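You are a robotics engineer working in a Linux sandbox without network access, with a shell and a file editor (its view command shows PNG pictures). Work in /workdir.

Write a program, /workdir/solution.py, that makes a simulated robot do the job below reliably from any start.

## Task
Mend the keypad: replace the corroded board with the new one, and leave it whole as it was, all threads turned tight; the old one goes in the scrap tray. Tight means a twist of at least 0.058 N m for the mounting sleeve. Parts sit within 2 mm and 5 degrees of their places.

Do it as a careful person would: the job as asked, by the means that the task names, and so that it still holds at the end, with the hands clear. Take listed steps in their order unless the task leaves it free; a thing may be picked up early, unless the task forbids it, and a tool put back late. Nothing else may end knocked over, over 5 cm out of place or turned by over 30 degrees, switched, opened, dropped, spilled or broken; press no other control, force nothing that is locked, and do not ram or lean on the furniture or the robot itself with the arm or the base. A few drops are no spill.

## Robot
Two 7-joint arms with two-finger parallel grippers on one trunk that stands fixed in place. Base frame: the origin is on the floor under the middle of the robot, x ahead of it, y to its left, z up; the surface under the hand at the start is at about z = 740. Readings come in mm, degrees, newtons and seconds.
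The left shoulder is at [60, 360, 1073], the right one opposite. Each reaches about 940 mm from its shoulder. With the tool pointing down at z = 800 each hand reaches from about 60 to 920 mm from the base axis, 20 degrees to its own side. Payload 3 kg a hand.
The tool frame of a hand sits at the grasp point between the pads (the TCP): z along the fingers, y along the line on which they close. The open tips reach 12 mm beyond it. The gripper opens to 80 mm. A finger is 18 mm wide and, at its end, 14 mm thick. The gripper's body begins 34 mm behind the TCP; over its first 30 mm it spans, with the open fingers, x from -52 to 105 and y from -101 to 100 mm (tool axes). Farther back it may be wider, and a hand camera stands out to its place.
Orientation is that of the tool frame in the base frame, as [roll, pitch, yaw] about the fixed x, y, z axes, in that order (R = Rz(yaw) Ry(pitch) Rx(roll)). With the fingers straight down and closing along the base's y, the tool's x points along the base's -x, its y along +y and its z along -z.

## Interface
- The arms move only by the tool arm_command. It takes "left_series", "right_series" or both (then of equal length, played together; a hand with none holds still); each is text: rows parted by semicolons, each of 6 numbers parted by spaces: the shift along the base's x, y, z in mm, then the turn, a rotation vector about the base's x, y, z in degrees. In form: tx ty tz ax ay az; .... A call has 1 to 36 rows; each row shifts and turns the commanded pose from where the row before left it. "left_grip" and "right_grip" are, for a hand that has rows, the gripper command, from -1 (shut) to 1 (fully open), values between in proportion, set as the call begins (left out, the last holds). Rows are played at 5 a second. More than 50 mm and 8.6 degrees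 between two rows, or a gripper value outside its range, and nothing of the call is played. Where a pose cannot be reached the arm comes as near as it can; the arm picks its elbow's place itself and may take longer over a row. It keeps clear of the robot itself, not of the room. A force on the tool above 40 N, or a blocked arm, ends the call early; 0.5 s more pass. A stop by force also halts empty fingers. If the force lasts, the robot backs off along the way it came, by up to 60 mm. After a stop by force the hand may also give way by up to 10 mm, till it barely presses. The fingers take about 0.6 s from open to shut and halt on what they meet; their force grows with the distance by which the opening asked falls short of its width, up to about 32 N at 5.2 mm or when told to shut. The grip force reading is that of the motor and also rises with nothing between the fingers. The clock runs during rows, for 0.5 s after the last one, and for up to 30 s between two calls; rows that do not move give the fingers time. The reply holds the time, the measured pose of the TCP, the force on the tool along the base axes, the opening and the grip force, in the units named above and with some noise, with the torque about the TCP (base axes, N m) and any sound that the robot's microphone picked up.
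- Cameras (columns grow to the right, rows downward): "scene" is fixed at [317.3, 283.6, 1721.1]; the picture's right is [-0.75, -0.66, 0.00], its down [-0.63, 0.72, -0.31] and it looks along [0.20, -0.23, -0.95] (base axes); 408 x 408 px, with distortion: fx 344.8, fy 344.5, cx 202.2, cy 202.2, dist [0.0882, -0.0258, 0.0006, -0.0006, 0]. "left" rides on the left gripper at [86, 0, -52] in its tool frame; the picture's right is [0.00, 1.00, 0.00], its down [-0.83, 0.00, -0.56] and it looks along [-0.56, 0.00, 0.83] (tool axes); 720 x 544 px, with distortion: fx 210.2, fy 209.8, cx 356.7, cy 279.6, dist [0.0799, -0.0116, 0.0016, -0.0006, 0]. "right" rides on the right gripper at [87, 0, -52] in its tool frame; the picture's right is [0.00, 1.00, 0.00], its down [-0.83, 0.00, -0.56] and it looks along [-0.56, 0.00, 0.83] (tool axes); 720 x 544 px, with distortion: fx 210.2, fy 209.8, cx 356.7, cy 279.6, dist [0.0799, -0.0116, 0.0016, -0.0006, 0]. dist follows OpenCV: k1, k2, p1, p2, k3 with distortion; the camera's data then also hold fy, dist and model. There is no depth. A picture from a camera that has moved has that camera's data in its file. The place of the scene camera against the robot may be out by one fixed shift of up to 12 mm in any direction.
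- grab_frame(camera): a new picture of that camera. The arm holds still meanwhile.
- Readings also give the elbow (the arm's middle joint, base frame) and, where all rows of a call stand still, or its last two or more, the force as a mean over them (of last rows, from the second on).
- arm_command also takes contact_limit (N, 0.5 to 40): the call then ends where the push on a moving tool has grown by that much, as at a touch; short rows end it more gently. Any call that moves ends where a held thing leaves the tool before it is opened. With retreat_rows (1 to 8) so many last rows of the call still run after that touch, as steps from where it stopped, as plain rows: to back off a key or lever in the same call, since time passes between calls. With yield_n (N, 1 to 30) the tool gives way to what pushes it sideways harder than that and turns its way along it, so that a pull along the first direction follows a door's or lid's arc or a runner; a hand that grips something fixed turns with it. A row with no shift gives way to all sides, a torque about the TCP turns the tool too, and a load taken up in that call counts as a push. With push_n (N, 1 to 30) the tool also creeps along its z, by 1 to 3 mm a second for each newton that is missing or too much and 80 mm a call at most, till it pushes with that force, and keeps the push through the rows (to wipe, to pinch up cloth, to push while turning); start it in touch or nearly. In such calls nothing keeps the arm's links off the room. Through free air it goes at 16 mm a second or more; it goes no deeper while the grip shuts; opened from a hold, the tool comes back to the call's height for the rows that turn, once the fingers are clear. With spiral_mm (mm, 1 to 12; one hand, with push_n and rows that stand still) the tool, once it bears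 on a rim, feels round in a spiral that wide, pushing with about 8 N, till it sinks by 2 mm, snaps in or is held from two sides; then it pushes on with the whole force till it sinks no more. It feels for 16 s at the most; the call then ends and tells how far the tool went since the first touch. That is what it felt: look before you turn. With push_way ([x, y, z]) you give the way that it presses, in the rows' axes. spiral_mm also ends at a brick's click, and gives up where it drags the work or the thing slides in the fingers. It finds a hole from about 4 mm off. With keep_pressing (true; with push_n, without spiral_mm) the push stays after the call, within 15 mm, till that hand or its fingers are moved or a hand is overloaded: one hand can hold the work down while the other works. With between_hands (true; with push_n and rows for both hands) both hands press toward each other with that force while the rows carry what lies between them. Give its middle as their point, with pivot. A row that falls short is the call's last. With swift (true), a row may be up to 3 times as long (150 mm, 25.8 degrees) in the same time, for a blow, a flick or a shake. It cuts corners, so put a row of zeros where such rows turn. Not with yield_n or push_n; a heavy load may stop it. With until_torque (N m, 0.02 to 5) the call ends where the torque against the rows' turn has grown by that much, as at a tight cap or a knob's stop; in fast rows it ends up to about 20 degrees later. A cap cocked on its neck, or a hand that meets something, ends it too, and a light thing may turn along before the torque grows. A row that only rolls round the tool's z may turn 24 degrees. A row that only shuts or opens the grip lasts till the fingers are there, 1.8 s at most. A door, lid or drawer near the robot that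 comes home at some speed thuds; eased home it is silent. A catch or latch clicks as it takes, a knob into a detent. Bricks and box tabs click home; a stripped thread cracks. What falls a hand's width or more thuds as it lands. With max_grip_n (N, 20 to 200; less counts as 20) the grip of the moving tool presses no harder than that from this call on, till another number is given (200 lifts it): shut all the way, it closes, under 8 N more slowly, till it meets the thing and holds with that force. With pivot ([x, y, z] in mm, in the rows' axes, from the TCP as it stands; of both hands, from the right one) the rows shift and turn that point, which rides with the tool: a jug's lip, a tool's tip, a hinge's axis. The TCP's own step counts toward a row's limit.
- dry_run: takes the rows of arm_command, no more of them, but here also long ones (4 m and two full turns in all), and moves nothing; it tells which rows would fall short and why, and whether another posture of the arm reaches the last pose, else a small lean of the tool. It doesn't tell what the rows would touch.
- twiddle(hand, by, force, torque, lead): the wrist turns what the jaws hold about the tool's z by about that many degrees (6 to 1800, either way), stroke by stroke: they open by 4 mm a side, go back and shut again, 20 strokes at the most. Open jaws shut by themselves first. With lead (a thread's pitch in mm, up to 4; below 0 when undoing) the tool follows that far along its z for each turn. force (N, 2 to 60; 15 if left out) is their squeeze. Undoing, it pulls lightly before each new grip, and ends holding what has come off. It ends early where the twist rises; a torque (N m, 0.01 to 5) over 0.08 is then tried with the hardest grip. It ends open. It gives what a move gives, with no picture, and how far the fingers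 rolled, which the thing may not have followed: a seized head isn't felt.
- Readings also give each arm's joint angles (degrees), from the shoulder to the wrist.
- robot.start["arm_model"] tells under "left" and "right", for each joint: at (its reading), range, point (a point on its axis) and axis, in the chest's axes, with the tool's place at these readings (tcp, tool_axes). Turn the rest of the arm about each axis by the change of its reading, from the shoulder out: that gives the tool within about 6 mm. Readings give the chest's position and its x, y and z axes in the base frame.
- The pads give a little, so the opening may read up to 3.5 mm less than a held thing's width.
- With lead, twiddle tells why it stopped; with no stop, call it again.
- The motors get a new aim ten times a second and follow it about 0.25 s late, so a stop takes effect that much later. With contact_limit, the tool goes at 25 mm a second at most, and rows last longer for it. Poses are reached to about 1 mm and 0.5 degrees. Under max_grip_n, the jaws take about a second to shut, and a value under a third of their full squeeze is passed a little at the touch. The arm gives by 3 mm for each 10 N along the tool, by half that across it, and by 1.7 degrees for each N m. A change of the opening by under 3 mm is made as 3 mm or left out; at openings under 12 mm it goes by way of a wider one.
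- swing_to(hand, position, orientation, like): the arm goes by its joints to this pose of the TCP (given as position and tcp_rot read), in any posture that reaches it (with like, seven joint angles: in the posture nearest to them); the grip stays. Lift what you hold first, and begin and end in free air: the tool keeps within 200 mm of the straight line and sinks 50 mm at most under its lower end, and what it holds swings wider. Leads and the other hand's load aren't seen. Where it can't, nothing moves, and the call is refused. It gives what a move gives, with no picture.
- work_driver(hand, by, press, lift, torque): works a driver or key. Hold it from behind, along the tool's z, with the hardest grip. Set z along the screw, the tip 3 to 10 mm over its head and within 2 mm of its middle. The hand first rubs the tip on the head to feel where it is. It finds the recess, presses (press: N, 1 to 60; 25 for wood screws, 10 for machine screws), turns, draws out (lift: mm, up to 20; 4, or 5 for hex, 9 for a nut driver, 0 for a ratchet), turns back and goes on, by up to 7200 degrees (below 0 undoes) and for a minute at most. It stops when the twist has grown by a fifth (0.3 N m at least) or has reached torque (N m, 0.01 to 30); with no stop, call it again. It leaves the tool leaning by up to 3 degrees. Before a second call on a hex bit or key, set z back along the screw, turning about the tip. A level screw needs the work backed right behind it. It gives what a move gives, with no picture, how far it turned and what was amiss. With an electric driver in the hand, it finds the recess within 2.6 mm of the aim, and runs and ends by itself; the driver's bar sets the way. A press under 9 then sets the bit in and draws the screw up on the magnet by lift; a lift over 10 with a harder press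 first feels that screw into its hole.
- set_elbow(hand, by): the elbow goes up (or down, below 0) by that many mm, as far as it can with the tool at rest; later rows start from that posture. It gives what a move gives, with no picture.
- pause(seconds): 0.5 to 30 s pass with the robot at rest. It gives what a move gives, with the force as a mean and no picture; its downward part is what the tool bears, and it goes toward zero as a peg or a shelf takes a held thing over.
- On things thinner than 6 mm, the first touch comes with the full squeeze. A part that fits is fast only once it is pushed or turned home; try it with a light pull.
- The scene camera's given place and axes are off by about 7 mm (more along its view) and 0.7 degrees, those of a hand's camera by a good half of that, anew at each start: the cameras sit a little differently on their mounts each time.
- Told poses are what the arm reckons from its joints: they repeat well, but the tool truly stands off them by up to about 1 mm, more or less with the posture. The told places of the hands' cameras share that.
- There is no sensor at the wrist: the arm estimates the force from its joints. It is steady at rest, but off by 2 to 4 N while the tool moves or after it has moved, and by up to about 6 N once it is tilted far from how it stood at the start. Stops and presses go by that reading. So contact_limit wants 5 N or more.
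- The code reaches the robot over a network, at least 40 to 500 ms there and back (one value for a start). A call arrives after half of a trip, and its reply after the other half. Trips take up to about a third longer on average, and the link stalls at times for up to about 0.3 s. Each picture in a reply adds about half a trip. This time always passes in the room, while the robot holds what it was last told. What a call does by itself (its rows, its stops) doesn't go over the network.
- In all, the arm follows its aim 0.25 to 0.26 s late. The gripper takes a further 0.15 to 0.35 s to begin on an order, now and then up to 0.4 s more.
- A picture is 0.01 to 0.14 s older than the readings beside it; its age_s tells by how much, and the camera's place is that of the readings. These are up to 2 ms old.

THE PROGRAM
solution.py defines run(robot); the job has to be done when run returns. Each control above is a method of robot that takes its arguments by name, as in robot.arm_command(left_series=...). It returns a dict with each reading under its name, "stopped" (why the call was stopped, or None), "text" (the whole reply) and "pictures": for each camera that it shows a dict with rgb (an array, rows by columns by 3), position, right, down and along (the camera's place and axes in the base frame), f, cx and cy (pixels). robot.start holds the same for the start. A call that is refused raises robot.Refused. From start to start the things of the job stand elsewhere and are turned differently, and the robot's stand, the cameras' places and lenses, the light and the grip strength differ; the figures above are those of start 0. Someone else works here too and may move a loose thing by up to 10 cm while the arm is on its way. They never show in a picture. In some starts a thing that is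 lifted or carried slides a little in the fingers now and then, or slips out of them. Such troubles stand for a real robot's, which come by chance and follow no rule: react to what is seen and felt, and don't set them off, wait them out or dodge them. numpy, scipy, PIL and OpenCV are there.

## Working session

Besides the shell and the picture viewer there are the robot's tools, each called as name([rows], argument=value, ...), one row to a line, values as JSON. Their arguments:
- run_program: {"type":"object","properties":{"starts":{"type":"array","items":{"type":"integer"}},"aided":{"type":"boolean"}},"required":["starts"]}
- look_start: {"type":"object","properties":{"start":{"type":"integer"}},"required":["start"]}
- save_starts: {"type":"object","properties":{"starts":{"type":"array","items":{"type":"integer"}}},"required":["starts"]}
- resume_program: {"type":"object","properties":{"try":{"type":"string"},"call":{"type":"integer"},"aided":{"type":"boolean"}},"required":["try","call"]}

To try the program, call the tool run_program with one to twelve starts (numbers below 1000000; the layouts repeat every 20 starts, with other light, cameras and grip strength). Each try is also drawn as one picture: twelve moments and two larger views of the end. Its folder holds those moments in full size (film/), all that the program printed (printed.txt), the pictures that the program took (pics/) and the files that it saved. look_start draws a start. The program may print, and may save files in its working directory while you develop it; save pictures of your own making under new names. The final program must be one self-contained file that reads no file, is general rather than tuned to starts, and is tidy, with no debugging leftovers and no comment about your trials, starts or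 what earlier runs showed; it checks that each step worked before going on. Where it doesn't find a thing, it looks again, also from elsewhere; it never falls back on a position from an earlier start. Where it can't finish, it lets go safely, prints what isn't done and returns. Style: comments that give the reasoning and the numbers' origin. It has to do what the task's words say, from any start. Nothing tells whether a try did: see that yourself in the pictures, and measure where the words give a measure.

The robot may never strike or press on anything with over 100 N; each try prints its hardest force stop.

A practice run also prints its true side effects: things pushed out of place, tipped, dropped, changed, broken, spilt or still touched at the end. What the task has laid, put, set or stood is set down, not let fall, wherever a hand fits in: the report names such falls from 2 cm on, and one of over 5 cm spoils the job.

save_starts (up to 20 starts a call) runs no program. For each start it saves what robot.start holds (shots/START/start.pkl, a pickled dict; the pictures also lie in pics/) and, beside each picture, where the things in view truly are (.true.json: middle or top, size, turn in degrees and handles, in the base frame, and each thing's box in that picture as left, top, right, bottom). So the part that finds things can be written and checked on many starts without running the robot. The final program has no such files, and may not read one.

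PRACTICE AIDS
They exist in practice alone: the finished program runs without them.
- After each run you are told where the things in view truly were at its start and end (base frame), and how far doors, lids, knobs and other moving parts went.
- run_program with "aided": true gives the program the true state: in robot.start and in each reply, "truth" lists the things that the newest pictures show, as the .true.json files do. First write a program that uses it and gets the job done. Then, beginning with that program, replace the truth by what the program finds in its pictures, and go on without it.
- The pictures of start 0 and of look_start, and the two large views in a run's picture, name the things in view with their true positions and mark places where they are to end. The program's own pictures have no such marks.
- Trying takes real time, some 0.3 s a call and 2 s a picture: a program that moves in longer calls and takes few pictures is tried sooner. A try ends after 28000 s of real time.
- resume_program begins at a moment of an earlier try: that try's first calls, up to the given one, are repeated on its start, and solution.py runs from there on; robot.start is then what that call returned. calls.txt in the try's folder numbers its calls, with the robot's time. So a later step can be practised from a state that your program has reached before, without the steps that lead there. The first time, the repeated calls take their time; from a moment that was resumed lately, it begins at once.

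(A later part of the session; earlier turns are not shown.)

```bash
cd /workdir && cat dev/log.py dev/trace.py dev/resume.py dev/x2.py mk.sh sec.sh dv.py; ls runs; ls runs/012_start0
```

```text
# ======== dev logging
import pickle, sys, traceback
np.set_printoptions(precision=2,suppress=True,linewidth=220)
_LOG=open('log.txt','w'); _VIEWS=[]; _TRUTH=[[]]; _N=[0]
def note(*a): print(*a,file=_LOG,flush=True)
def show(T): return '%s y%.2f t%s'%(T[:3,3],yaw_of(T),np.degrees(T[:2,2]).round(1))
def _where(k=2):
    f=sys._getframe(k); names=[]
    while f and len(names)<9:
        n=f.f_code.co_name
        if n not in('play','_call','<module>','_look','run','_run','read','<listcomp>','<genexpr>','<lambda>'): names.append(n)
        if n in('run','_run'): break
        f=f.f_back
    return '<'.join(names[:4])
class _Spy:
    def __init__(s,robot): s._r=robot; s.start=robot.start; s.Refused=robot.Refused; _TRUTH[0]=robot.start.get('truth',[])
    def __getattr__(s,name):
        f=getattr(s._r,name)
        def _call(**kw):
            r=f(**kw); _N[0]+=1
            if name=='grab_frame': s.pic=r['pictures'][kw['camera']]; _TRUTH[0]=r.get('truth',[]); return r
            if name=='dry_run': note(_N[0],'dry',r['text'][:200]); return r
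            side=kw.get('hand') or ('left' if 'left_series' in kw else 'right')
            extra=[l.replace('the force on the tool ','')[:110] for l in r['text'].split('\n') if not l.startswith(('left_','right_','chest','time','left joints','right joints','truth','stops so far'))]
            if 'unclip' in _where(): extra.append(('L',r['left_position'],r['left_wrist_force']))
            rows=kw.get(side+'_series','').count(';')+1
            opt={k:round(v,2) if isinstance(v,float) else v for k,v in kw.items() if not k.endswith('series')}
            note(_N[0],'t%.0f'%r['time'],_where(),side[0],name if name!='arm_command' else 'r%d'%rows,opt or '',r[side+'_position'],'y%.1f'%wrap(r[side+'_tcp_rot'][2]-180),'w',r[side+'_gripper_width'],'g',r[side+'_grasp_force'],'F',r[side+'_wrist_force'],'M',r[side+'_moment'],extra or '')
            return r
        return _call
_plain_look=Hand.look
def _look(self):
    v=_plain_look(self)
    _VIEWS.append(dict(n=_N[0],tag=_where(),side=self.side,hand=v.hand,mount=self.mount,w=self.opening,at=np.array(self.robot.pic['position']),truth=_TRUTH[0]))
    pickle.dump(_VIEWS,open('views.pkl','wb')); note(_N[0],'look',len(_VIEWS)-1,_where(),self.side[0])
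    return v
Hand.look=_look
def tget(name): return [t for t in _TRUTH[0] if t['name']==name and 'centre' in t]
def tr(*names):
    for t in _TRUTH[0]:
        if 'centre' in t and any(n in t['name'] for n in names): note('    T',t['name'],t['centre'],t['yaw'],t['tilt'])
_run=run
def run(robot):
    try: _run(_Spy(robot))
    except Exception: note(traceback.format_exc()); print(traceback.format_exc()[-160:])


# ======== dev tracing
_NAMES={'left sleeve':'mounting sleeve','right sleeve':'mounting sleeve','back plate':'plate','retainer':'retainer','new board':'new board','corroded board':'corroded','scrap tray':'tray'}
def _truth_near(part,T):
    c=[t for t in _TRUTH[0] if 'centre' in t and _NAMES.get(part.name,'?') in t['name']]
    if not c or T is None: return [(t['centre'],t['yaw'],t['tilt']) for t in c]
    t=min(c,key=lambda t:np.linalg.norm(np.array(t['centre'])-T[:3,3])); return (t['centre'],t['yaw']+90,t['tilt'])
def _trace(name,fmt):
    f=getattr(Job,name)
    def g(self,*a,**k):
        r=f(self,*a,**k); note('   ##',name,fmt(self,r,*a,**k)); return r
    setattr(Job,name,g)
_sh=lambda T:'None' if T is None else show(T)
_trace('recognise',lambda s,r,view,part,T,*a,**k:'%s exp %s got %s q%.2f T%s'%(part.name,_sh(T),_sh(r),_Q[0],_truth_near(part,T)))
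_ch=Job.check_hold
def _check_hold(self,hand,part):
    was=self.held
    try: return _ch(self,hand,part)
    finally:
        t=_truth_near(part,hand.pose@was); true=''
        if isinstance(t,tuple):
            mid={'back plate':7.75,'retainer':5.2}.get(part.name,15 if part.period==60 else 6)
            true='true-est %s yaw %.0f tilt %d'%((inv(hand.pose)[:3,:3]@(t[0]-apply(hand.pose@self.held,(0,0,mid)))).round(1),wrap(t[1]-yaw_of(hand.pose@self.held),part.period),t[2])
        note('   ## hold',part.name,'was',_sh(was),'now',_sh(self.held),true)
Job.check_hold=_check_hold
_trace('track_panel',lambda s,r,*a,**k:'%s %s q%.2f'%(r,_sh(s.panel.pose),_Q[0]))
_trace('seek',lambda s,r,part,*a,**k:'%s %s T%s'%(part.name,_sh(part.pose),_truth_near(part,part.pose)))
_trace('reserve',lambda s,r,hand,part,*a:_sh(inv(s.panel.pose)@part.spot))
_trace('calibrate',lambda s,r,hand:'%s %s'%(_sh(s.panel.pose),hand.offset[:2,3]))
_Q=[0]; _fit=fit
def fit(*a,**k):
    r=_fit(*a,**k); _Q[0]=r[1]; return r
_steps=Job.steps
def _logged(self):
    def wrapd(name,step):
        def go():
            note('=====',name,_N[0]); 
            robot=self.left.robot; self.left.robot=self.right.robot=None
            r=[self.left.reply,self.right.reply]; self.left.reply=self.right.reply=None
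            pickle.dump(_state(self),open('state_%d.pkl'%_N[0],'wb'))
            self.left.robot=self.right.robot=robot; self.left.reply,self.right.reply=r
            return step()
        return name,go
    return [wrapd(*s) for s in _steps(self)]
def _state(job):
    return dict(hands={h.side:{k:v for k,v in vars(h).items() if k not in('robot','reply')} for h in(job.left,job.right)},
                parts={p.name:(p.pose,p.spot) for p in(job.panel,job.tray,job.plate,job.retainer,job.new,job.old,*job.sleeves.values())},working=job.working and job.working.side)
Job.steps=_logged


# ======== dev resume
def restore(robot,path):
    st=pickle.load(open(path,'rb')); init=Hand.__init__
    def bare(self,robot,side): vars(self).update(st['hands'][side]); self.robot=robot; self.read(robot.start)
    Hand.__init__=bare; job=Job(robot); Hand.__init__=init
    for p in(job.panel,job.tray,job.plate,job.retainer,job.new,job.old,*job.sleeves.values()): p.pose,p.spot=st['parts'][p.name]
    job.working=st['working'] and getattr(job,st['working'])
    return job
def dry(hand,*stops):
    told=[T@inv(hand.offset) for T in (hand.aim,)+stops]
    rows=[np.r_[B[:3,3]-A[:3,3],turn_between(A,B)] for A,B in zip(told,told[1:])]
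    r=hand.robot._r.dry_run(**{hand.side+'_series':'; '.join(' '.join('%.3f'%v for v in row) for row in rows)})
    return r['text']

def run(robot):
    job=restore(robot,'/workdir/runs/009_start3/state_162.pkl'); L,R=job.left,job.right
    def both(h): r=h.reply; note('      L',r['left_position'],r['left_wrist_force'],'R',r['right_position'],r['right_wrist_force'],r['right_moment'])
    job.look_at_housing(R,-70)
    job.retainer.pose=job.panel.pose@RETAINER_SEAT
    job.travel(R,job.retainer.pose@pose((-2,24.5,13.3+28),90),28)
    at=lambda y,z:job.over(0,y,z)@pose(turn=(-15,0,0))@pose(yaw=-90)
    L.move(at(200,100),at(60,75),at(28,55),opening=56); L.look()
    L.feel((0,0,-25),6); both(L); L.look()
    L.play([L.aim]*5,push_n=25,push_way=[0,0,-1],keep_pressing=True); both(L)
    job.retainer.pose=job.recognise(R.look(),job.retainer,job.retainer.pose)
    R.move(job.retainer.pose@pose((-2,24.5,13.3+13),90)); R.feel((0,0,-12),8); R.shut(); both(R)
    z0=R.aim
    for k in range(16):
        R.move(raised(R.aim,1.0),free=False); both(R)
        if 'pop' in R.reply['text']: break
    R.look(); tr('retainer','panel','corroded')
    R.move(raised(z0,5),free=False); both(R)
    for k in range(18):
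        R.move(raised(R.aim,-1.0),free=False); both(R)
        if 'click' in R.reply['text']: break
    R.look(); tr('retainer','panel','corroded')
    R.move(z0,free=False); both(R)
    R.move(raised(z0,18),pace=3,free=False); both(R)
    R.look(); tr('retainer','panel','corroded')
#!/bin/sh
cd /workdir; cat src/*.py "$@" dev/log.py > solution.py; python -m pyflakes solution.py 2>/dev/null | head; python -c "import ast;ast.parse(open('solution.py').read())"
#!/bin/sh
# sec.sh run 'from' 'to' : shortened log section
sed -n "/===== $2/,/===== ${3:-zzzz}/p" /workdir/runs/$1/log.txt | sed -E 's/<(go|g|action|attempt)//g; s/; the commanded pose.*//; s/changed by as much as was asked/touch/; s/stopped in row/stop/; s/ \((left|right) hand\)//; s/, /,/g; s/(left|right)_grip/grip/' | cut -c1-${W:-230}
import glob, json, pickle, os, time, sys
_src=''.join(open(f).read() for f in sorted(glob.glob('/workdir/src/*.py')))
exec(compile(_src,'solution_src','exec'))
from PIL import Image
from geo import load, save
np.set_printoptions(precision=2,suppress=True,linewidth=160)
class FakeRobot:
    def __init__(s,start): s.start=start; s.next=None
    def grab_frame(s,camera): return dict(pictures={camera:s.next})
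def view_of(hand,pic,w):
    hand.robot.next=pic; hand.opening=w; return hand.look()
def draw(view,items,z=4,pad=15,box=None,reach=2):
    ms=[Match(view,it[0],it[1],reach,*it[2:]) for it in items]
    if box is None:
        P=np.vstack([m.pixel for m in ms]) if sum(m.count for m in ms) else np.array([[0,0],[700,500]])
        box=(max(0,int(P[:,0].min())-pad),max(0,int(P[:,1].min())-pad),min(720,int(P[:,0].max())+pad),min(544,int(P[:,1].max())+pad))
    l,t,r,b=box
    im=cv2.resize(np.clip(view.image[t:b,l:r],0,255).astype(np.uint8),None,fx=z,fy=z,interpolation=cv2.INTER_CUBIC)
    for m in ms:
        for p,o,w in zip(m.pixel,m.off,m.weight):
            q=((p-(l,t)+0.5)*z-0.5)
            cv2.circle(im,(int(round(q[0])),int(round(q[1]))),1,(0,255,255) if abs(o)<0.9 and w>0.3 else (255,0,255),-1)
    return im
def ortho(view,T,x0,x1,y0,y1,z,s=6,grid=10,gain=1):
    xs=np.arange(x1,x0,-1/s); ys=np.arange(y1,y0,-1/s)
    X,Y=np.meshgrid(xs,ys,indexing='ij'); P=apply(T,np.stack([X,Y,np.full(X.shape,z)],-1))
    im=view.sample(view.project(P)); im=np.clip(255*(np.maximum(im,0)/255)**(1/gain),0,255).astype(np.uint8)
    for x in np.arange(np.ceil(x0/grid)*grid,x1,grid):
        r=int(round((x1-x)*s)); cv2.putText(im,'%d'%x,(2,r+4),0,0.4,(255,255,0),1)
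        for y in np.arange(np.ceil(y0/grid)*grid,y1,grid): cv2.circle(im,(int(round((y1-y)*s)),r),1,(0,255,255),-1)
    for y in np.arange(np.ceil(y0/grid)*grid,y1,grid):
        k=int(round((y1-y)*s)); cv2.putText(im,'%d'%y,(k-10,12),0,0.4,(255,255,0),1)
    return im
def show(T): return '%s yaw %.2f tilt %s'%(T[:3,3],yaw_of(T),np.degrees(T[:2,2]).round(1))
def views_of(run):
    V=pickle.load(open(f'/workdir/runs/{run}/views.pkl','rb'))
    J={f[:-5]:np.array(json.load(open(f))['position']) for f in sorted(glob.glob(f'/workdir/runs/{run}/pics/*.json')) if not f.endswith('true.json') and 'scene' not in f}
    used=set()
    for e in V:
        c=[f for f,p in J.items() if np.abs(p-e['at']).max()<0.06 and f not in used and e['side'] in f.split('/')[-1]]
        e['file']=c[0] if c else None; used.add(e['file'])
    return V
def mk(e):
    v=View(load(e['file']),e['hand'],e['mount'],e['w']); v.info=e; return v
002_start0
003_start0
004_start0
005_start0
006_start0
007_start0
007_start1
007_start10
007_start15
007_start16
007_start19
007_start2
007_start3
007_start4
007_start5
007_start6
007_start9
008_start0
008_start3
008_start4
008_start5
008_start6
008_start9
009_start0
009_start1
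009_start2
009_start3
010_start3
011_start3
012_start0
012_start1
012_start12
012_start2
012_start3
012_start5
calls.txt
film
film.png
log.txt
pics
printed.txt
solution.py
state_0.pkl
state_163.pkl
state_181.pkl
state_212.pkl
state_231.pkl
state_24.pkl
state_256.pkl
state_91.pkl
views.pkl
```

```bash
cd /workdir && for s in 0 1 2 3 5 12; do echo "--- $s"; cat runs/012_start$s/printed.txt | head -20; done; W=260 ./sec.sh 012_start1 'take out the retainer' 'put the corroded' | head -90
```

```text
--- 0
right sleeve: it has shifted in the fingers
left sleeve: it has shifted in the fingers
retainer: it does not click home
retainer: it does not click home
retainer: it does not click home
retainer: it does not click home
retainer: it does not click home
retainer: it does not click home
^^^^^^^^
  File "solution.py", line 1017, in attempt
    raise Trouble(f"the {part.name} keeps going wrong")
<run_path>.Trouble: the retainer keeps going wrong

--- 1
left sleeve: it has shifted in the fingers
retainer: it does not come off
housing not seen
retainer: it does not click home
retainer: it does not click home
retainer: it does not click home
retainer: it does not click home
retainer: it does not click home
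retainer: it does not click home
^^^^^^^^
  File "solution.py", line 1017, in attempt
    raise Trouble(f"the {part.name} keeps going wrong")
<run_path>.Trouble: the retainer keeps going wrong

--- 2
right sleeve: it does not lie where it should
retainer: it does not click home
retainer: it does not click home
retainer: it does not click home
retainer: it does not click home
retainer: it does not click home
retainer: it does not click home
^^^^^^^^
  File "solution.py", line 1017, in attempt
    raise Trouble(f"the {part.name} keeps going wrong")
<run_path>.Trouble: the retainer keeps going wrong

--- 3
right sleeve: it has shifted in the fingers
left sleeve: it has shifted in the fingers
retainer: it does not come off
retainer: it does not come off
retainer: it does not come off
housing not seen
retainer: it does not click home
retainer: it does not click home
retainer: it does not click home
retainer: it does not click home
retainer: it does not click home
retainer: it does not click home
^^^^^^^^
  File "solution.py", line 1017, in attempt
    raise Trouble(f"the {part.name} keeps going wrong")
<run_path>.Trouble: the retainer keeps going wrong

--- 5
right sleeve: it has shifted in the fingers
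left sleeve: it finds nothing to stand on
retainer: the fingers met something
retainer: it does not click home
retainer: it does not click home
retainer: it does not click home
retainer: it does not click home
retainer: it does not click home
retainer: it does not click home
^^^^^^^^
  File "solution.py", line 1017, in attempt
    raise Trouble(f"the {part.name} keeps going wrong")
<run_path>.Trouble: the retainer keeps going wrong

--- 12
retainer: it does not click home
retainer: it does not click home
retainer: it does not click home
retainer: it does not click home
retainer: it does not click home
retainer: it has shifted in the fingers
^^^^^^^^
  File "solution.py", line 1017, in attempt
    raise Trouble(f"the {part.name} keeps going wrong")
<run_path>.Trouble: the retainer keeps going wrong

===== take out the retainer 165
166 t270 move<travel<rest<travel l r2  [413.7,213.1,828.1] y0.1 w 37.7 g 0.0 F [0.1,0.3,-3.9] M [0.04,-0.01,-0.08] 
167 t272 move<travel<rest<travel l r8  [461.5,448.8,889.2] y0.1 w 37.7 g 0.0 F [-0.6,-2.3,-1.6] M [0.32,-0.21,-0.09] 
168 t276 move<travel<reserve r r13 {'grip': 1.0} [463.3,85.0,938.9] y0.3 w 79.8 g 0.0 F [1.9,-1.7,1.0] M [0.17,0.18,0.0] 
169 look 30 reserve<remove_retainer r
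   ## reserve [-103.   35.   -0.] y-0.00 t[ 0. -0.]
170 t278 move<travel<look_at_housing<remove_retainer r r7 {'grip': 0.5} [594.0,-19.6,806.4] y0.3 w 59.8 g 0.0 F [1.6,0.1,0.8] M [0.06,0.22,0.03] 
171 look 31 look_at_housing<remove_retainer r
   ## track_panel True [595.22  48.9  739.64] y0.27 t[0. 0.] q0.97
172 t279 move<travel<approach<fetch r r1  [594.3,-19.4,827.1] y0.3 w 59.8 g 0.1 F [4.4,-0.2,-2.5] M [0.04,0.49,-0.13] 
173 t283 move<travel<approach<fetch r r13 {'grip': -0.28} [593.0,3.8,799.7] y90.7 w 28.8 g 0.1 F [2.0,0.4,-0.5] M [-0.06,0.2,-0.1] 
174 look 32 approach<fetch r
   ## recognise retainer exp [595.55 -21.1  756.64] y0.27 t[0. 0.] got [594.98 -20.79 756.91] y0.21 t[-0.  0.] q0.95 T([596.0,-20.0,762.0],0.0,0)
175 t288 move<unclip<fetch l r19 {'grip': 0.4} [594.5,96.7,797.0] y-89.9 w 55.6 g 0.1 F [-1.5,-0.2,-1.6] M [0.05,-0.1,-0.03] [('L',[594.5,96.7,797.0],[-1.5,-0.2,-1.6])]
176 t290 move<feel<unclip<fetch l r8 {'contact_limit': 6.0} [594.6,96.6,782.4] y-89.9 w 55.6 g 0.1 F [-1.2,0.4,0.5] M [0.07,-0.13,-0.05] ["stop 7: touch
177 t292 unclip<fetch l r8 {'push_n': 30,'push_way': [0.002,-0.42,-0.91],'keep_pressing': True} [594.8,96.5,780.8] y-89.9 w 55.6 g 0.1 F [-12.4,15.2,25.8] M [0.36,0.08,-0.16] [('L',[594.8,96.5,780.8],[-12.4,15.2,25.8])]
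178 look 33 unclip<fetch r
   ## recognise retainer exp [594.98 -20.79 756.91] y0.21 t[-0.  0.] got [594.94 -21.08 757.18] y0.19 t[-0. -0.] q0.92 T([596.0,-20.0,762.0],0.0,0)
179 t294 moverip<unclip<fetch r r1  [591.9,2.5,785.2] y90.6 w 28.8 g 0.1 F [2.3,0.6,1.6] M [-0.1,0.29,0.09] [('L',[594.8,96.5,780.8],[-11.9,14.8,25.4])]
180 t295 move<feelrip<unclip r r5 {'contact_limit': 7} [591.3,3.5,772.8] y90.6 w 28.8 g 0.1 F [2.3,0.6,1.4] M [-0.04,0.28,0.06] [('L',[594.8,96.4,780.8],[-12.4,15.1,25.5])]
181 t296 shutrip<unclip<fetch r r1 {'max_grip_n': 200,'grip': -1.0} [592.5,2.6,772.2] y90.5 w 21.1 g 37.7 F [5.6,1.5,-0.1] M [-0.19,0.29,-0.01] ['heard: pop',('L',[594.8,96.4,780.8],[-12.3,15.0,25.9])]
182 t298 move<unclip<fetch r r1  [592.6,2.9,774.0] y90.4 w 21.1 g 37.9 F [5.5,-0.5,0.1] M [-0.06,0.27,-0.1] [('L',[594.8,96.4,780.8],[-12.0,14.8,25.3])]
183 t298 move<unclip<fetch r r1  [592.6,2.7,775.1] y90.4 w 21.1 g 37.7 F [7.7,0.2,-1.9] M [0.01,0.19,-0.19] [('L',[594.8,96.4,780.8],[-12.6,14.9,25.8])]
184 t299 move<unclip<fetch r r1  [592.6,2.8,776.0] y90.4 w 21.1 g 38.1 F [5.5,-1.9,-2.4] M [0.1,0.16,-0.17] [('L',[594.8,96.4,780.8],[-12.2,14.8,25.9])]
185 t300 move<unclip<fetch r r1  [592.7,2.9,777.7] y90.5 w 21.1 g 37.8 F [7.6,1.0,-2.5] M [0.04,0.15,-0.26] [('L',[594.8,96.4,780.8],[-12.2,14.7,25.8])]
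186 t302 move<unclip<fetch r r3  [592.8,3.1,773.3] y90.5 w 21.1 g 38.0 F [3.6,-1.2,3.4] M [0.06,0.25,-0.11] [('L',[594.9,96.4,780.8],[-12.1,14.9,25.8])]
187 t303 open<unclip<fetch r r1 {'grip': -0.28} [591.5,3.4,773.1] y90.5 w 29.0 g 0.1 F [3.3,-1.3,2.6] M [0.12,0.39,-0.07] [('L',[594.9,96.3,780.8],[-12.0,14.8,25.6])]
188 t308 move<unclip<fetch l r21  [461.9,441.8,878.9] y0.1 w 55.6 g 0.0 F [0.3,-1.1,-1.1] M [0.16,-0.1,-0.15] [('L',[461.9,441.8,878.9],[0.3,-1.1,-1.1])]
189 t309 open<let_go<put_aside r r1 {'grip': -0.07} [593.6,2.8,773.1] y90.3 w 36.7 g 0.1 F [4.2,0.1,2.5] M [-0.06,0.17,-0.09] 
190 t310 move<let_go<put_aside r r2  [592.1,2.0,799.6] y90.4 w 37.2 g 0.1 F [2.0,0.2,-2.4] M [-0.1,0.26,-0.05] 
191 t312 move<travel<approach<fetch r r1 {'grip': -0.28} [591.6,3.3,799.8] y90.5 w 29.3 g 0.1 F [4.9,-0.9,-0.3] M [0.14,0.5,0.01] 
192 look 34 approach<fetch r
   ## recognise retainer exp [594.94 -21.08 757.18] y0.19 t[-0. -0.] got [590.92 -20.98 763.17] y-0.05 t[8.2 0. ] q0.91 T([592.0,-20.0,768.0],0.0,9)
193 t313 move<travel<approach<fetch r r2 {'grip': -0.28} [594.7,3.7,806.0] y90.2 w 29.3 g 0.0 F [2.2,0.8,-1.8] M [-0.12,0.27,-0.11] 
194 look 35 approach<fetch r
   ## recognise retainer exp [590.92 -20.98 763.17] y-0.05 t[8.2 0. ] got [591.13 -20.74 763.01] y-0.09 t[8. 0.] q0.93 T([592.0,-20.0,768.0],0.0,9)
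195 t314 moverip<fetch r r1  [592.2,3.8,791.4] y90.2 w 29.3 g 0.1 F [2.2,-1.9,0.5] M [0.15,0.19,-0.05] 
196 t316 move<feelrip<fetch r r5 {'contact_limit': 7} [590.7,3.0,778.3] y90.2 w 29.3 g 0.1 F [5.1,-0.8,0.0] M [0.12,0.53,0.05] 
197 t318 shutrip<fetch r r1 {'max_grip_n': 200,'grip': -1.0} [590.6,3.0,778.5] y90.2 w 21.1 g 38.3 F [4.8,-0.2,-0.2] M [0.07,0.57,0.04] 
198 t320 move<feel<fetch r r6 {'contact_limit': 15} [590.2,3.2,796.4] y90.2 w 21.1 g 38.1 F [3.2,1.0,-3.5] M [-0.09,0.39,-0.11] 
199 t320 move<fetch r r1  [590.4,3.1,808.2] y90.1 w 21.1 g 37.7 F [3.3,-0.1,-2.4] M [0.11,0.4,-0.18] 
200 look 36 check_hold<_check_hold<fetch r
   ## hold retainer was [-23.95  -2.   -15.27] y-90.00 t[0. 0.] now [-23.21  -2.06 -15.11] y-90.03 t[ 0.3 -0.1] true-est [-0.2 -0.3  0.1] yaw -0 tilt 8
201 t325 move<carry<set_down r r17  [488.0,106.9,771.2] y90.7 w 21.1 g 38.1 F [2.8,-1.0,0.2] M [0.08,0.25,-0.13] 
202 look 37 check_hold<_check_hold<set_down r
   ## hold retainer was [-23.21  -2.06 -15.11] y-90.03 t[ 0.3 -0.1] now [-23.39  -1.91 -15.01] y-90.06 t[0.3 0.1] true-est [ 0.2  0.8 -1.3] yaw 0 tilt 0
203 t326 move<set_down r r1  [488.5,107.3,761.3] y90.7 w 21.1 g 38.2 F [2.7,-0.1,1.9] M [0.02,0.24,0.09] 
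204 t328 move<feel<set_down r r5 {'contact_limit': 6.0} [488.2,106.8,755.1] y90.7 w 21.1 g 38.0 F [2.3,0.0,1.4] M [0.04,0.3,0.17] ["stop 5: touch
205 t329 open<let_go<set_down r r1 {'grip': -0.27} [488.2,106.9,755.1] y90.3 w 29.1 g 0.1 F [2.7,-1.0,0.4] M [0.14,0.36,0.2] 
206 t330 move<let_go<set_down r r2  [488.6,107.1,782.6] y90.3 w 29.1 g 0.0 F [3.9,-0.7,-2.1] M [0.08,0.39,-0.04] 
207 look 38 confirm<park r
   ## recognise retainer exp [490.98  83.74 739.62] y0.26 t[0. 0.] got [490.24  83.1  740.2 ] y0.17 t[-0. -0.] q0.87 T([491.0,84.0,745.0],0.0,0)
===== put the corroded board in the scrap tray 207
```

```bash
cd /workdir && for s in 0 2 3 5 12; do echo "--- $s"; W=200 ./sec.sh 012_start$s 'take out the retainer' 'put the corroded' | grep -E "unclip|hold|recog" | sed -E "s/\[\('L'.*//" | cut -c1-190 | head -34; done
```

```text
--- 0
   ## recognise retainer exp [645.31  28.96 756.83] y0.07 t[0. 0.] got [645.31  29.25 756.8 ] y-0.03 t[-0. -0.] q0.94 T([645.0,30.0,762.0],0.0,0)
191 t299 move<unclip<fetch l r19 {'grip': 0.4} [644.9,147.2,797.7] y-89.7 w 55.6 g 0.1 F [-1.6,2.6,0.5] M [0.0,-0.2,0.09] 
192 t302 move<feel<unclip<fetch l r8 {'contact_limit': 6.0} [645.4,146.9,782.7] y-89.8 w 55.6 g 0.2 F [-2.0,0.9,1.8] M [-0.05,-0.29,0.17] ["stop 8: touch
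193 t304 unclip<fetch l r8 {'push_n': 30,'push_way': [0.001,-0.42,-0.91],'keep_pressing': True} [645.4,146.7,781.1] y-89.8 w 55.6 g 0.0 F [-12.5,14.2,26.2] M [0.16,-0.07,-0.01] 
194 look 36 unclip<fetch r
   ## recognise retainer exp [645.31  29.25 756.8 ] y-0.03 t[-0. -0.] got [645.2   29.33 756.6 ] y-0.03 t[-0. -0.] q0.95 T([645.0,30.0,762.0],0.0,0)
195 t306 moverip<unclip<fetch r r1  [642.7,51.0,784.0] y90.2 w 28.9 g 0.2 F [-0.3,-0.2,0.0] M [-0.02,0.0,-0.04] 
196 t307 move<feelrip<unclip r r5 {'contact_limit': 7} [642.9,52.1,771.6] y90.2 w 29.1 g 0.0 F [-1.4,-0.6,1.4] M [-0.14,-0.05,0.02] 
197 t309 shutrip<unclip<fetch r r1 {'max_grip_n': 200,'grip': -1.0} [642.7,52.3,771.6] y90.2 w 21.1 g 31.8 F [1.3,-0.2,1.5] M [0.03,0.03,0.07] 
198 t310 move<unclip<fetch r r1  [642.7,52.2,771.7] y90.2 w 21.1 g 31.9 F [2.4,2.1,-2.5] M [0.07,-0.01,0.04] 
199 t310 move<unclip<fetch r r1  [642.7,52.2,771.7] y90.2 w 21.1 g 32.4 F [3.0,2.8,-4.2] M [0.05,-0.03,0.06] 
200 t311 move<unclip<fetch r r1  [642.7,52.2,771.7] y90.2 w 21.1 g 32.2 F [3.8,3.4,-6.1] M [0.07,-0.04,0.06] 
201 t312 move<unclip<fetch r r1  [642.8,51.9,777.4] y90.2 w 21.3 g 32.7 F [-0.7,1.9,-0.3] M [0.03,-0.08,-0.04] ['heard: pop',('L',[645.5,146.6,781.1],[-12.6,14.1,26.4])]
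202 t317 move<unclip<fetch l r21  [513.8,492.3,879.4] y0.2 w 55.6 g 0.0 F [-0.9,-0.6,-1.2] M [0.2,-0.17,0.25] 
205 look 37 check_hold<_check_hold<fetch r
   ## hold retainer was [-23.59  -2.   -15.  ] y-90.00 t[0. 0.] now [-22.27  -1.83 -14.42] y-89.86 t[-0.  -0.3] true-est [-0.7 -0.3  0.3] yaw -0 tilt 1
207 look 38 check_hold<_check_hold<set_down r
   ## hold retainer was [-22.27  -1.83 -14.42] y-89.86 t[-0.  -0.3] now [-22.3   -2.   -14.81] y-90.22 t[ 0.6 -0.1] true-est [-0.5  0.1  0.1] yaw 0 tilt 1
   ## recognise retainer exp [546.59 133.86 739.45] y0.05 t[0. 0.] got [546.23 132.82 739.88] y-0.10 t[-0.  0.] q0.90 T([546.0,133.0,745.0],0.0,0)
--- 2
   ## recognise retainer exp [546.3   80.1  758.12] y-0.09 t[0. 0.] got [545.48  81.09 757.76] y-0.15 t[ 0. -0.] q0.89 T([545.0,80.0,762.0],0.0,0)
175 t259 move<unclip<fetch l r19 {'grip': 0.4} [546.8,198.7,799.7] y-89.9 w 55.6 g 0.2 F [-0.3,1.9,-1.1] M [-0.23,-0.03,-0.16] 
176 t261 move<feel<unclip<fetch l r8 {'contact_limit': 6.0} [546.3,199.1,782.7] y-89.9 w 55.6 g 0.0 F [-0.1,1.2,1.2] M [-0.12,-0.02,-0.08] ["stop 8: touch
177 t263 unclip<fetch l r8 {'push_n': 30,'push_way': [-0.001,-0.42,-0.91],'keep_pressing': True} [546.7,198.3,781.2] y-89.9 w 55.6 g 0.2 F [-8.3,11.5,27.2] M [0.2,0.2,-0.02] 
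178 look 33 unclip<fetch r
   ## recognise retainer exp [545.48  81.09 757.76] y-0.15 t[ 0. -0.] got [546.36  80.56 758.01] y-0.03 t[ 0. -0.] q0.87 T([545.0,80.0,762.0],0.0,0)
179 t264 moverip<unclip<fetch r r1  [542.9,103.3,787.0] y89.9 w 29.0 g 0.0 F [-2.3,2.2,0.3] M [-0.27,-0.28,0.08] 
180 t266 move<feelrip<unclip r r5 {'contact_limit': 7} [542.9,103.2,773.7] y89.9 w 29.0 g 0.1 F [-1.5,2.4,0.5] M [-0.33,-0.22,0.2] 
181 t266 shutrip<unclip<fetch r r1 {'max_grip_n': 200,'grip': -1.0} [543.1,103.2,774.2] y89.9 w 20.7 g 41.2 F [0.9,1.8,2.0] M [-0.36,-0.09,0.12] 
182 t267 move<unclip<fetch r r1  [543.1,103.2,774.2] y89.9 w 20.7 g 41.2 F [2.0,2.4,-0.1] M [-0.33,-0.11,0.14] 
183 t268 move<unclip<fetch r r1  [543.1,103.2,774.2] y89.9 w 20.7 g 40.7 F [3.5,3.8,-4.5] M [-0.3,-0.14,0.11] 
184 t269 move<unclip<fetch r r1  [543.1,103.2,774.2] y89.9 w 20.7 g 41.1 F [4.1,4.6,-6.5] M [-0.3,-0.16,0.11] 
185 t270 move<unclip<fetch r r1  [543.1,103.1,779.9] y89.9 w 20.7 g 41.6 F [1.0,3.2,0.1] M [-0.36,-0.07,0.08] ['heard: pop',('L',[546.7,198.1,781.2],[-7.4,11.2,26.1])]
186 t274 move<unclip<fetch l r21  [415.4,545.1,881.5] y0.0 w 55.6 g 0.1 F [0.1,-0.2,0.0] M [0.28,0.04,-0.12] 
189 look 34 check_hold<_check_hold<fetch r
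   ## hold retainer was [-24.24  -2.   -16.19] y-90.00 t[0. 0.] now [-23.79  -2.09 -15.86] y-90.00 t[ 1.  -0.2] true-est [-1.4  0.9 -1.1] yaw 0 tilt 1
191 look 35 check_hold<_check_hold<set_down r
   ## hold retainer was [-23.79  -2.09 -15.86] y-90.00 t[ 1.  -0.2] now [-23.15  -2.13 -16.09] y-90.22 t[1.3 0. ] true-est [-2.4  1.3 -0.8] yaw -0 tilt 0
   ## recognise retainer exp [446.8  185.23 741.19] y0.18 t[0. 0.] got [446.86 183.76 741.36] y0.37 t[-0.  0.] q0.90 T([446.0,183.0,745.0],0.0,0)
--- 3
   ## recognise retainer exp [645.43  29.39 757.89] y0.22 t[0. 0.] got [645.2   30.17 757.87] y0.10 t[-0.  0.] q0.87 T([645.0,30.0,762.0],0.0,0)
197 t338 move<unclip<fetch l r19 {'grip': 0.4} [645.3,148.5,798.7] y-89.7 w 55.7 g 0.0 F [1.1,0.0,0.9] M [0.1,0.02,0.04] 
198 t340 move<feel<unclip<fetch l r8 {'contact_limit': 6.0} [645.2,148.7,782.5] y-89.7 w 55.7 g 0.0 F [-0.5,-1.1,0.8] M [0.31,-0.13,0.1] ["stop 8: touch
199 t343 unclip<fetch l r8 {'push_n': 30,'push_way': [0.002,-0.42,-0.91],'keep_pressing': True} [645.9,148.0,781.1] y-89.8 w 55.7 g 0.1 F [-9.6,12.1,27.8] M [0.6,0.24,-0.05] 
200 look 39 unclip<fetch r
   ## recognise retainer exp [645.2   30.17 757.87] y0.10 t[-0.  0.] got [645.53  29.54 758.35] y0.03 t[-0. -0.] q0.82 T([645.0,30.0,762.0],0.0,0)
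201 t345 moverip<unclip<fetch r r1  [641.5,52.8,786.7] y90.3 w 29.1 g 0.0 F [-0.9,1.0,-1.1] M [-0.09,-0.07,-0.03] 
202 t347 move<feelrip<unclip r r5 {'contact_limit': 7} [641.9,52.5,773.2] y90.3 w 29.1 g 0.0 F [-1.4,-0.2,2.3] M [-0.1,-0.08,-0.14] 
203 t348 shutrip<unclip<fetch r r1 {'max_grip_n': 200,'grip': -1.0} [642.9,52.3,774.0] y90.3 w 20.7 g 38.8 F [1.9,2.1,-0.3] M [-0.24,-0.06,-0.07] ['heard: pop',('L',[646.1,147.9,781.1],[-9.1
204 t349 move<unclip<fetch r r1  [642.9,52.3,774.2] y90.3 w 20.7 g 39.0 F [4.0,2.9,-2.5] M [-0.24,-0.07,-0.06] 
205 t350 move<unclip<fetch r r1  [642.9,52.4,776.6] y90.2 w 20.7 g 39.0 F [3.6,1.6,-1.6] M [-0.1,-0.02,-0.11] 
206 t351 move<unclip<fetch r r1  [643.0,52.4,776.7] y90.2 w 20.7 g 38.8 F [4.4,2.1,-2.9] M [-0.11,0.01,-0.13] 
207 t352 move<unclip<fetch r r1  [642.8,52.6,779.0] y90.2 w 20.7 g 38.8 F [4.1,1.2,-2.8] M [-0.03,0.08,-0.11] 
208 t354 move<unclip<fetch r r3  [643.1,52.5,775.2] y90.2 w 20.7 g 39.4 F [1.1,1.1,2.3] M [0.04,0.09,-0.01] 
209 t356 open<unclip<fetch r r1 {'grip': -0.28} [642.3,52.5,773.6] y90.2 w 28.9 g 0.1 F [-0.6,-0.5,0.7] M [-0.03,0.14,0.03] 
210 t360 move<unclip<fetch l r20  [512.4,493.3,879.8] y0.3 w 55.7 g 0.0 F [-0.7,-0.3,0.9] M [0.1,-0.19,0.04] 
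   ## recognise retainer exp [645.53  29.54 758.35] y0.03 t[-0. -0.] got [644.97  29.45 759.07] y0.03 t[-0.  0.] q0.90 T([645.0,30.0,763.0],0.0,0)
215 t370 move<unclip<fetch l r19 {'grip': 0.4} [645.0,147.7,798.7] y-89.7 w 55.7 g 0.1 F [0.9,0.9,-0.1] M [-0.15,0.03,0.14] 
216 t373 move<feel<unclip<fetch l r8 {'contact_limit': 6.0} [644.4,147.8,782.8] y-89.7 w 55.7 g 0.0 F [1.5,-1.5,0.9] M [0.11,0.08,0.25] ["stop 8: touch
217 t375 unclip<fetch l r8 {'push_n': 30,'push_way': [0.002,-0.42,-0.91],'keep_pressing': True} [645.1,147.6,781.0] y-89.8 w 55.7 g 0.1 F [-11.2,12.9,28.1] M [0.52,0.23,0.07] 
218 look 41 unclip<fetch r
   ## recognise retainer exp [644.97  29.45 759.07] y0.03 t[-0.  0.] got [645.15  29.52 759.5 ] y-0.03 t[-0. -0.] q0.80 T([645.0,30.0,763.0],0.0,0)
219 t377 moverip<unclip<fetch r r1  [642.3,52.8,788.8] y90.3 w 28.9 g 0.1 F [-1.7,0.9,0.3] M [-0.13,-0.04,0.03] 
220 t378 move<feelrip<unclip r r5 {'contact_limit': 7} [641.8,52.6,775.1] y90.3 w 28.9 g 0.0 F [-0.4,0.8,0.3] M [-0.14,-0.05,0.0] 
221 t380 shutrip<unclip<fetch r r1 {'max_grip_n': 200,'grip': -1.0} [642.5,52.7,775.6] y90.2 w 20.9 g 38.7 F [3.8,0.7,0.2] M [0.1,0.08,-0.05] 
222 t381 move<unclip<fetch r r1  [642.6,52.7,775.7] y90.2 w 20.9 g 39.0 F [3.0,0.9,-1.1] M [0.08,0.1,-0.05] 
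223 t382 move<unclip<fetch r r1  [642.6,52.8,777.0] y90.2 w 20.9 g 39.5 F [3.2,0.3,-1.4] M [0.15,0.1,-0.02] 
224 t383 move<unclip<fetch r r1  [642.7,52.7,778.7] y90.2 w 20.9 g 39.1 F [2.8,-0.4,-1.9] M [0.15,0.03,-0.06] 
225 t384 move<unclip<fetch r r1  [641.8,53.1,781.1] y90.3 w 20.9 g 38.7 F [0.7,-0.1,-0.6] M [-0.02,-0.04,-0.07] 
226 t386 move<unclip<fetch r r3  [642.5,52.8,775.4] y90.2 w 20.9 g 38.8 F [1.4,0.8,1.2] M [-0.05,-0.08,0.01] 
227 t387 open<unclip<fetch r r1 {'grip': -0.28} [641.9,52.6,774.7] y90.2 w 28.9 g 0.0 F [-0.5,0.1,0.5] M [0.03,0.02,-0.02] 
228 t392 move<unclip<fetch l r20  [512.3,493.9,879.9] y0.0 w 55.7 g 0.1 F [0.1,0.6,0.6] M [0.05,-0.1,0.2] 
   ## recognise retainer exp [645.15  29.52 759.5 ] y-0.03 t[-0. -0.] got [644.81  29.74 759.17] y0.27 t[-0.  0.] q0.83 T([645.0,30.0,763.0],0.0,0)
233 t401 move<unclip<fetch l r19 {'grip': 0.4} [645.4,148.5,797.8] y-89.5 w 55.7 g 0.1 F [1.0,0.9,0.4] M [0.07,-0.01,0.04] 
--- 5
   ## recognise retainer exp [644.83 -70.68 756.89] y-0.01 t[0. 0.] got [644.31 -70.29 756.73] y-0.17 t[-0.  0.] q0.93 T([646.0,-70.0,762.0],0.0,0)
194 t284 move<unclip<fetch l r19 {'grip': 0.4} [645.2,48.6,796.7] y-89.9 w 55.6 g 0.0 F [-1.8,1.4,-0.3] M [-0.37,-0.22,-0.05] 
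195 t286 move<feel<unclip<fetch l r8 {'contact_limit': 6.0} [645.1,48.4,782.2] y-90.0 w 55.6 g 0.1 F [-1.2,-1.0,0.8] M [-0.11,-0.34,0.1] ["stop 7: touch
196 t288 unclip<fetch l r8 {'push_n': 30,'push_way': [-0.0,-0.42,-0.91],'keep_pressing': True} [645.3,48.0,780.8] y-89.9 w 55.6 g 0.2 F [-16.5,16.3,25.7] M [0.24,-0.12,0.02] 
197 look 37 unclip<fetch r
   ## recognise retainer exp [644.31 -70.29 756.73] y-0.17 t[-0.  0.] got [644.58 -70.32 756.74] y-0.10 t[-0. -0.] q0.95 T([646.0,-70.0,762.0],0.0,0)
198 t289 moverip<unclip<fetch r r1  [641.4,-45.4,785.7] y90.3 w 29.0 g 0.0 F [-0.7,0.8,1.7] M [0.09,-0.05,-0.2] 
199 t291 move<feelrip<unclip r r5 {'contact_limit': 7} [641.5,-44.8,778.9] y90.3 w 29.0 g 0.1 F [0.4,0.1,0.8] M [0.04,-0.07,-0.1] ["stop 5: touch
200 t296 move<unclip<fetch l r21  [514.1,394.2,879.3] y-0.2 w 55.6 g 0.1 F [-0.9,0.5,-2.6] M [-0.24,-0.21,-0.18] 
   ## recognise retainer exp [644.58 -70.32 756.74] y-0.10 t[-0. -0.] got [643.78 -70.07 757.07] y-0.29 t[-0. -0.] q0.94 T([645.0,-70.0,762.0],0.0,0)
205 t304 move<unclip<fetch l r19 {'grip': 0.4} [645.1,49.1,797.2] y-89.8 w 55.6 g 0.1 F [0.7,-0.1,0.7] M [0.01,0.11,-0.06] 
206 t306 move<feel<unclip<fetch l r8 {'contact_limit': 6.0} [645.0,47.9,782.3] y-89.8 w 55.6 g 0.1 F [1.6,-0.3,0.7] M [-0.06,-0.01,0.03] ["stop 8: touch
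207 t308 unclip<fetch l r8 {'push_n': 30,'push_way': [-0.0,-0.42,-0.91],'keep_pressing': True} [645.3,47.4,780.9] y-89.8 w 55.6 g 0.0 F [-14.0,14.7,27.1] M [0.3,0.17,-0.01] 
208 look 39 unclip<fetch r
   ## recognise retainer exp [643.78 -70.07 757.07] y-0.29 t[-0. -0.] got [644.15 -70.14 756.82] y-0.23 t[-0. -0.] q0.97 T([645.0,-70.0,762.0],0.0,0)
209 t309 moverip<unclip<fetch r r1  [641.4,-45.1,785.1] y90.3 w 29.0 g 0.0 F [1.1,0.6,2.0] M [-0.06,0.08,-0.04] 
210 t312 move<feelrip<unclip r r5 {'contact_limit': 7} [642.8,-45.5,772.3] y90.3 w 29.0 g 0.1 F [-1.5,1.0,1.6] M [-0.03,-0.32,-0.09] 
211 t313 shutrip<unclip<fetch r r1 {'max_grip_n': 200,'grip': -1.0} [643.2,-45.3,772.1] y90.3 w 21.0 g 40.5 F [1.4,0.8,1.5] M [-0.01,-0.4,-0.09] 
212 t314 move<unclip<fetch r r1  [643.2,-45.3,772.1] y90.3 w 21.0 g 40.7 F [1.2,1.3,-2.1] M [0.03,-0.42,-0.1] 
213 t314 move<unclip<fetch r r1  [643.2,-45.3,772.2] y90.3 w 21.0 g 40.4 F [1.9,1.6,-4.1] M [0.05,-0.46,-0.11] 
214 t315 move<unclip<fetch r r1  [643.2,-45.3,772.2] y90.3 w 21.0 g 41.6 F [3.9,2.8,-8.1] M [0.09,-0.48,-0.06] 
215 t316 move<unclip<fetch r r1  [643.2,-45.4,772.2] y90.3 w 21.0 g 40.7 F [4.9,3.6,-10.3] M [0.05,-0.48,-0.1] 
216 t317 move<unclip<fetch r r1  [642.4,-45.4,779.5] y90.3 w 21.0 g 41.4 F [-1.7,1.0,-0.7] M [-0.02,-0.2,-0.17] ['heard: pop',('L',[645.5,47.3,780.9],[-10.7,13.5,25.4])]
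217 t321 move<unclip<fetch l r20  [513.3,395.0,877.6] y-0.2 w 55.6 g 0.1 F [-0.2,-1.0,-2.6] M [-0.06,-0.15,-0.14] 
220 look 40 check_hold<_check_hold<fetch r
   ## hold retainer was [-24.22  -2.   -15.28] y-90.00 t[0. 0.] now [-24.91  -1.75 -14.37] y-90.35 t[ 0.8 -0.1] true-est [ 0.3 -0.5  0.4] yaw 0 tilt 1
222 look 41 check_hold<_check_hold<set_down r
   ## hold retainer was [-24.91  -1.75 -14.37] y-90.35 t[ 0.8 -0.1] now [-24.91  -1.76 -14.64] y-90.68 t[1.3 0.4] true-est [ 0.4 -0.   0.3] yaw 0 tilt 0
   ## recognise retainer exp [546.99  35.82 739.71] y0.01 t[0. 0.] got [546.37  35.98 740.2 ] y0.23 t[-0. -0.] q0.89 T([548.0,36.0,745.0],0.0,0)
--- 12
   ## recognise retainer exp [ 546.63 -168.92  757.23] y0.00 t[0. 0.] got [ 546.36 -168.58  757.03] y0.00 t[-0. -0.] q0.94 T([546.0,-169.0,762.0],0.0,0)
158 t254 move<unclip<fetch l r19 {'grip': 0.4} [546.8,-50.4,798.7] y-90.0 w 55.5 g 0.1 F [-1.6,-0.1,0.2] M [0.02,-0.24,0.21] 
159 t256 move<feel<unclip<fetch l r8 {'contact_limit': 6.0} [545.7,-51.7,783.7] y-90.1 w 55.5 g 0.1 F [-1.0,-2.2,3.0] M [0.43,-0.08,0.18] ["stop 8: touch
160 t258 unclip<fetch l r8 {'push_n': 30,'push_way': [0.0,-0.42,-0.91],'keep_pressing': True} [546.0,-53.1,782.0] y-90.0 w 55.2 g 0.0 F [-9.6,13.8,27.0] M [0.54,0.18,0.16] 
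161 look 29 unclip<fetch r
   ## recognise retainer exp [ 546.36 -168.58  757.03] y0.00 t[-0. -0.] got [ 546.38 -169.2   757.1 ] y0.06 t[-0. -0.] q0.98 T([546.0,-170.0,762.0],0.0,0)
162 t260 moverip<unclip<fetch r r1  [544.1,-145.4,785.7] y89.9 w 29.0 g 0.0 F [0.0,0.9,1.8] M [0.11,-0.05,-0.13] 
163 t262 move<feelrip<unclip r r5 {'contact_limit': 7} [544.1,-145.6,773.1] y89.9 w 29.0 g 0.1 F [1.2,0.7,1.0] M [0.04,0.13,-0.03] 
164 t263 shutrip<unclip<fetch r r1 {'max_grip_n': 200,'grip': -1.0} [543.5,-145.7,772.2] y89.9 w 21.0 g 44.1 F [-3.7,0.0,0.4] M [0.05,-0.05,-0.1] 
165 t263 move<unclip<fetch r r1  [543.5,-145.7,772.3] y90.0 w 21.0 g 43.7 F [-1.3,1.4,-5.4] M [0.1,-0.06,-0.11] 
166 t264 move<unclip<fetch r r1  [544.1,-145.6,776.0] y90.0 w 21.0 g 43.7 F [-4.1,-1.4,-2.4] M [0.22,0.04,-0.18] ['heard: pop',('L',[546.1,-53.2,782.0],[-8.6,13.0,26.5])]
167 t269 move<unclip<fetch l r21  [417.6,296.9,879.3] y0.3 w 55.5 g 0.0 F [-0.1,-2.1,0.0] M [0.23,-0.12,0.09] 
170 look 30 check_hold<_check_hold<fetch r
   ## hold retainer was [-24.72  -2.   -15.09] y-90.00 t[0. 0.] now [-23.85  -2.05 -14.93] y-89.93 t[ 0.6 -0.1] true-est [-1.3 -0.3  0.5] yaw 0 tilt 1
172 look 31 check_hold<_check_hold<set_down r
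   ## hold retainer was [-23.85  -2.05 -14.93] y-89.93 t[ 0.6 -0.1] now [-23.93  -2.08 -14.94] y-90.05 t[0.8 0.1] true-est [-1.8 -0.2 -0.6] yaw 0 tilt 0
   ## recognise retainer exp [448.13 -64.93 740.17] y0.03 t[0. 0.] got [449.55 -65.61 740.02] y-0.01 t[-0. -0.] q0.95 T([449.0,-66.0,745.0],0.0,0)
```

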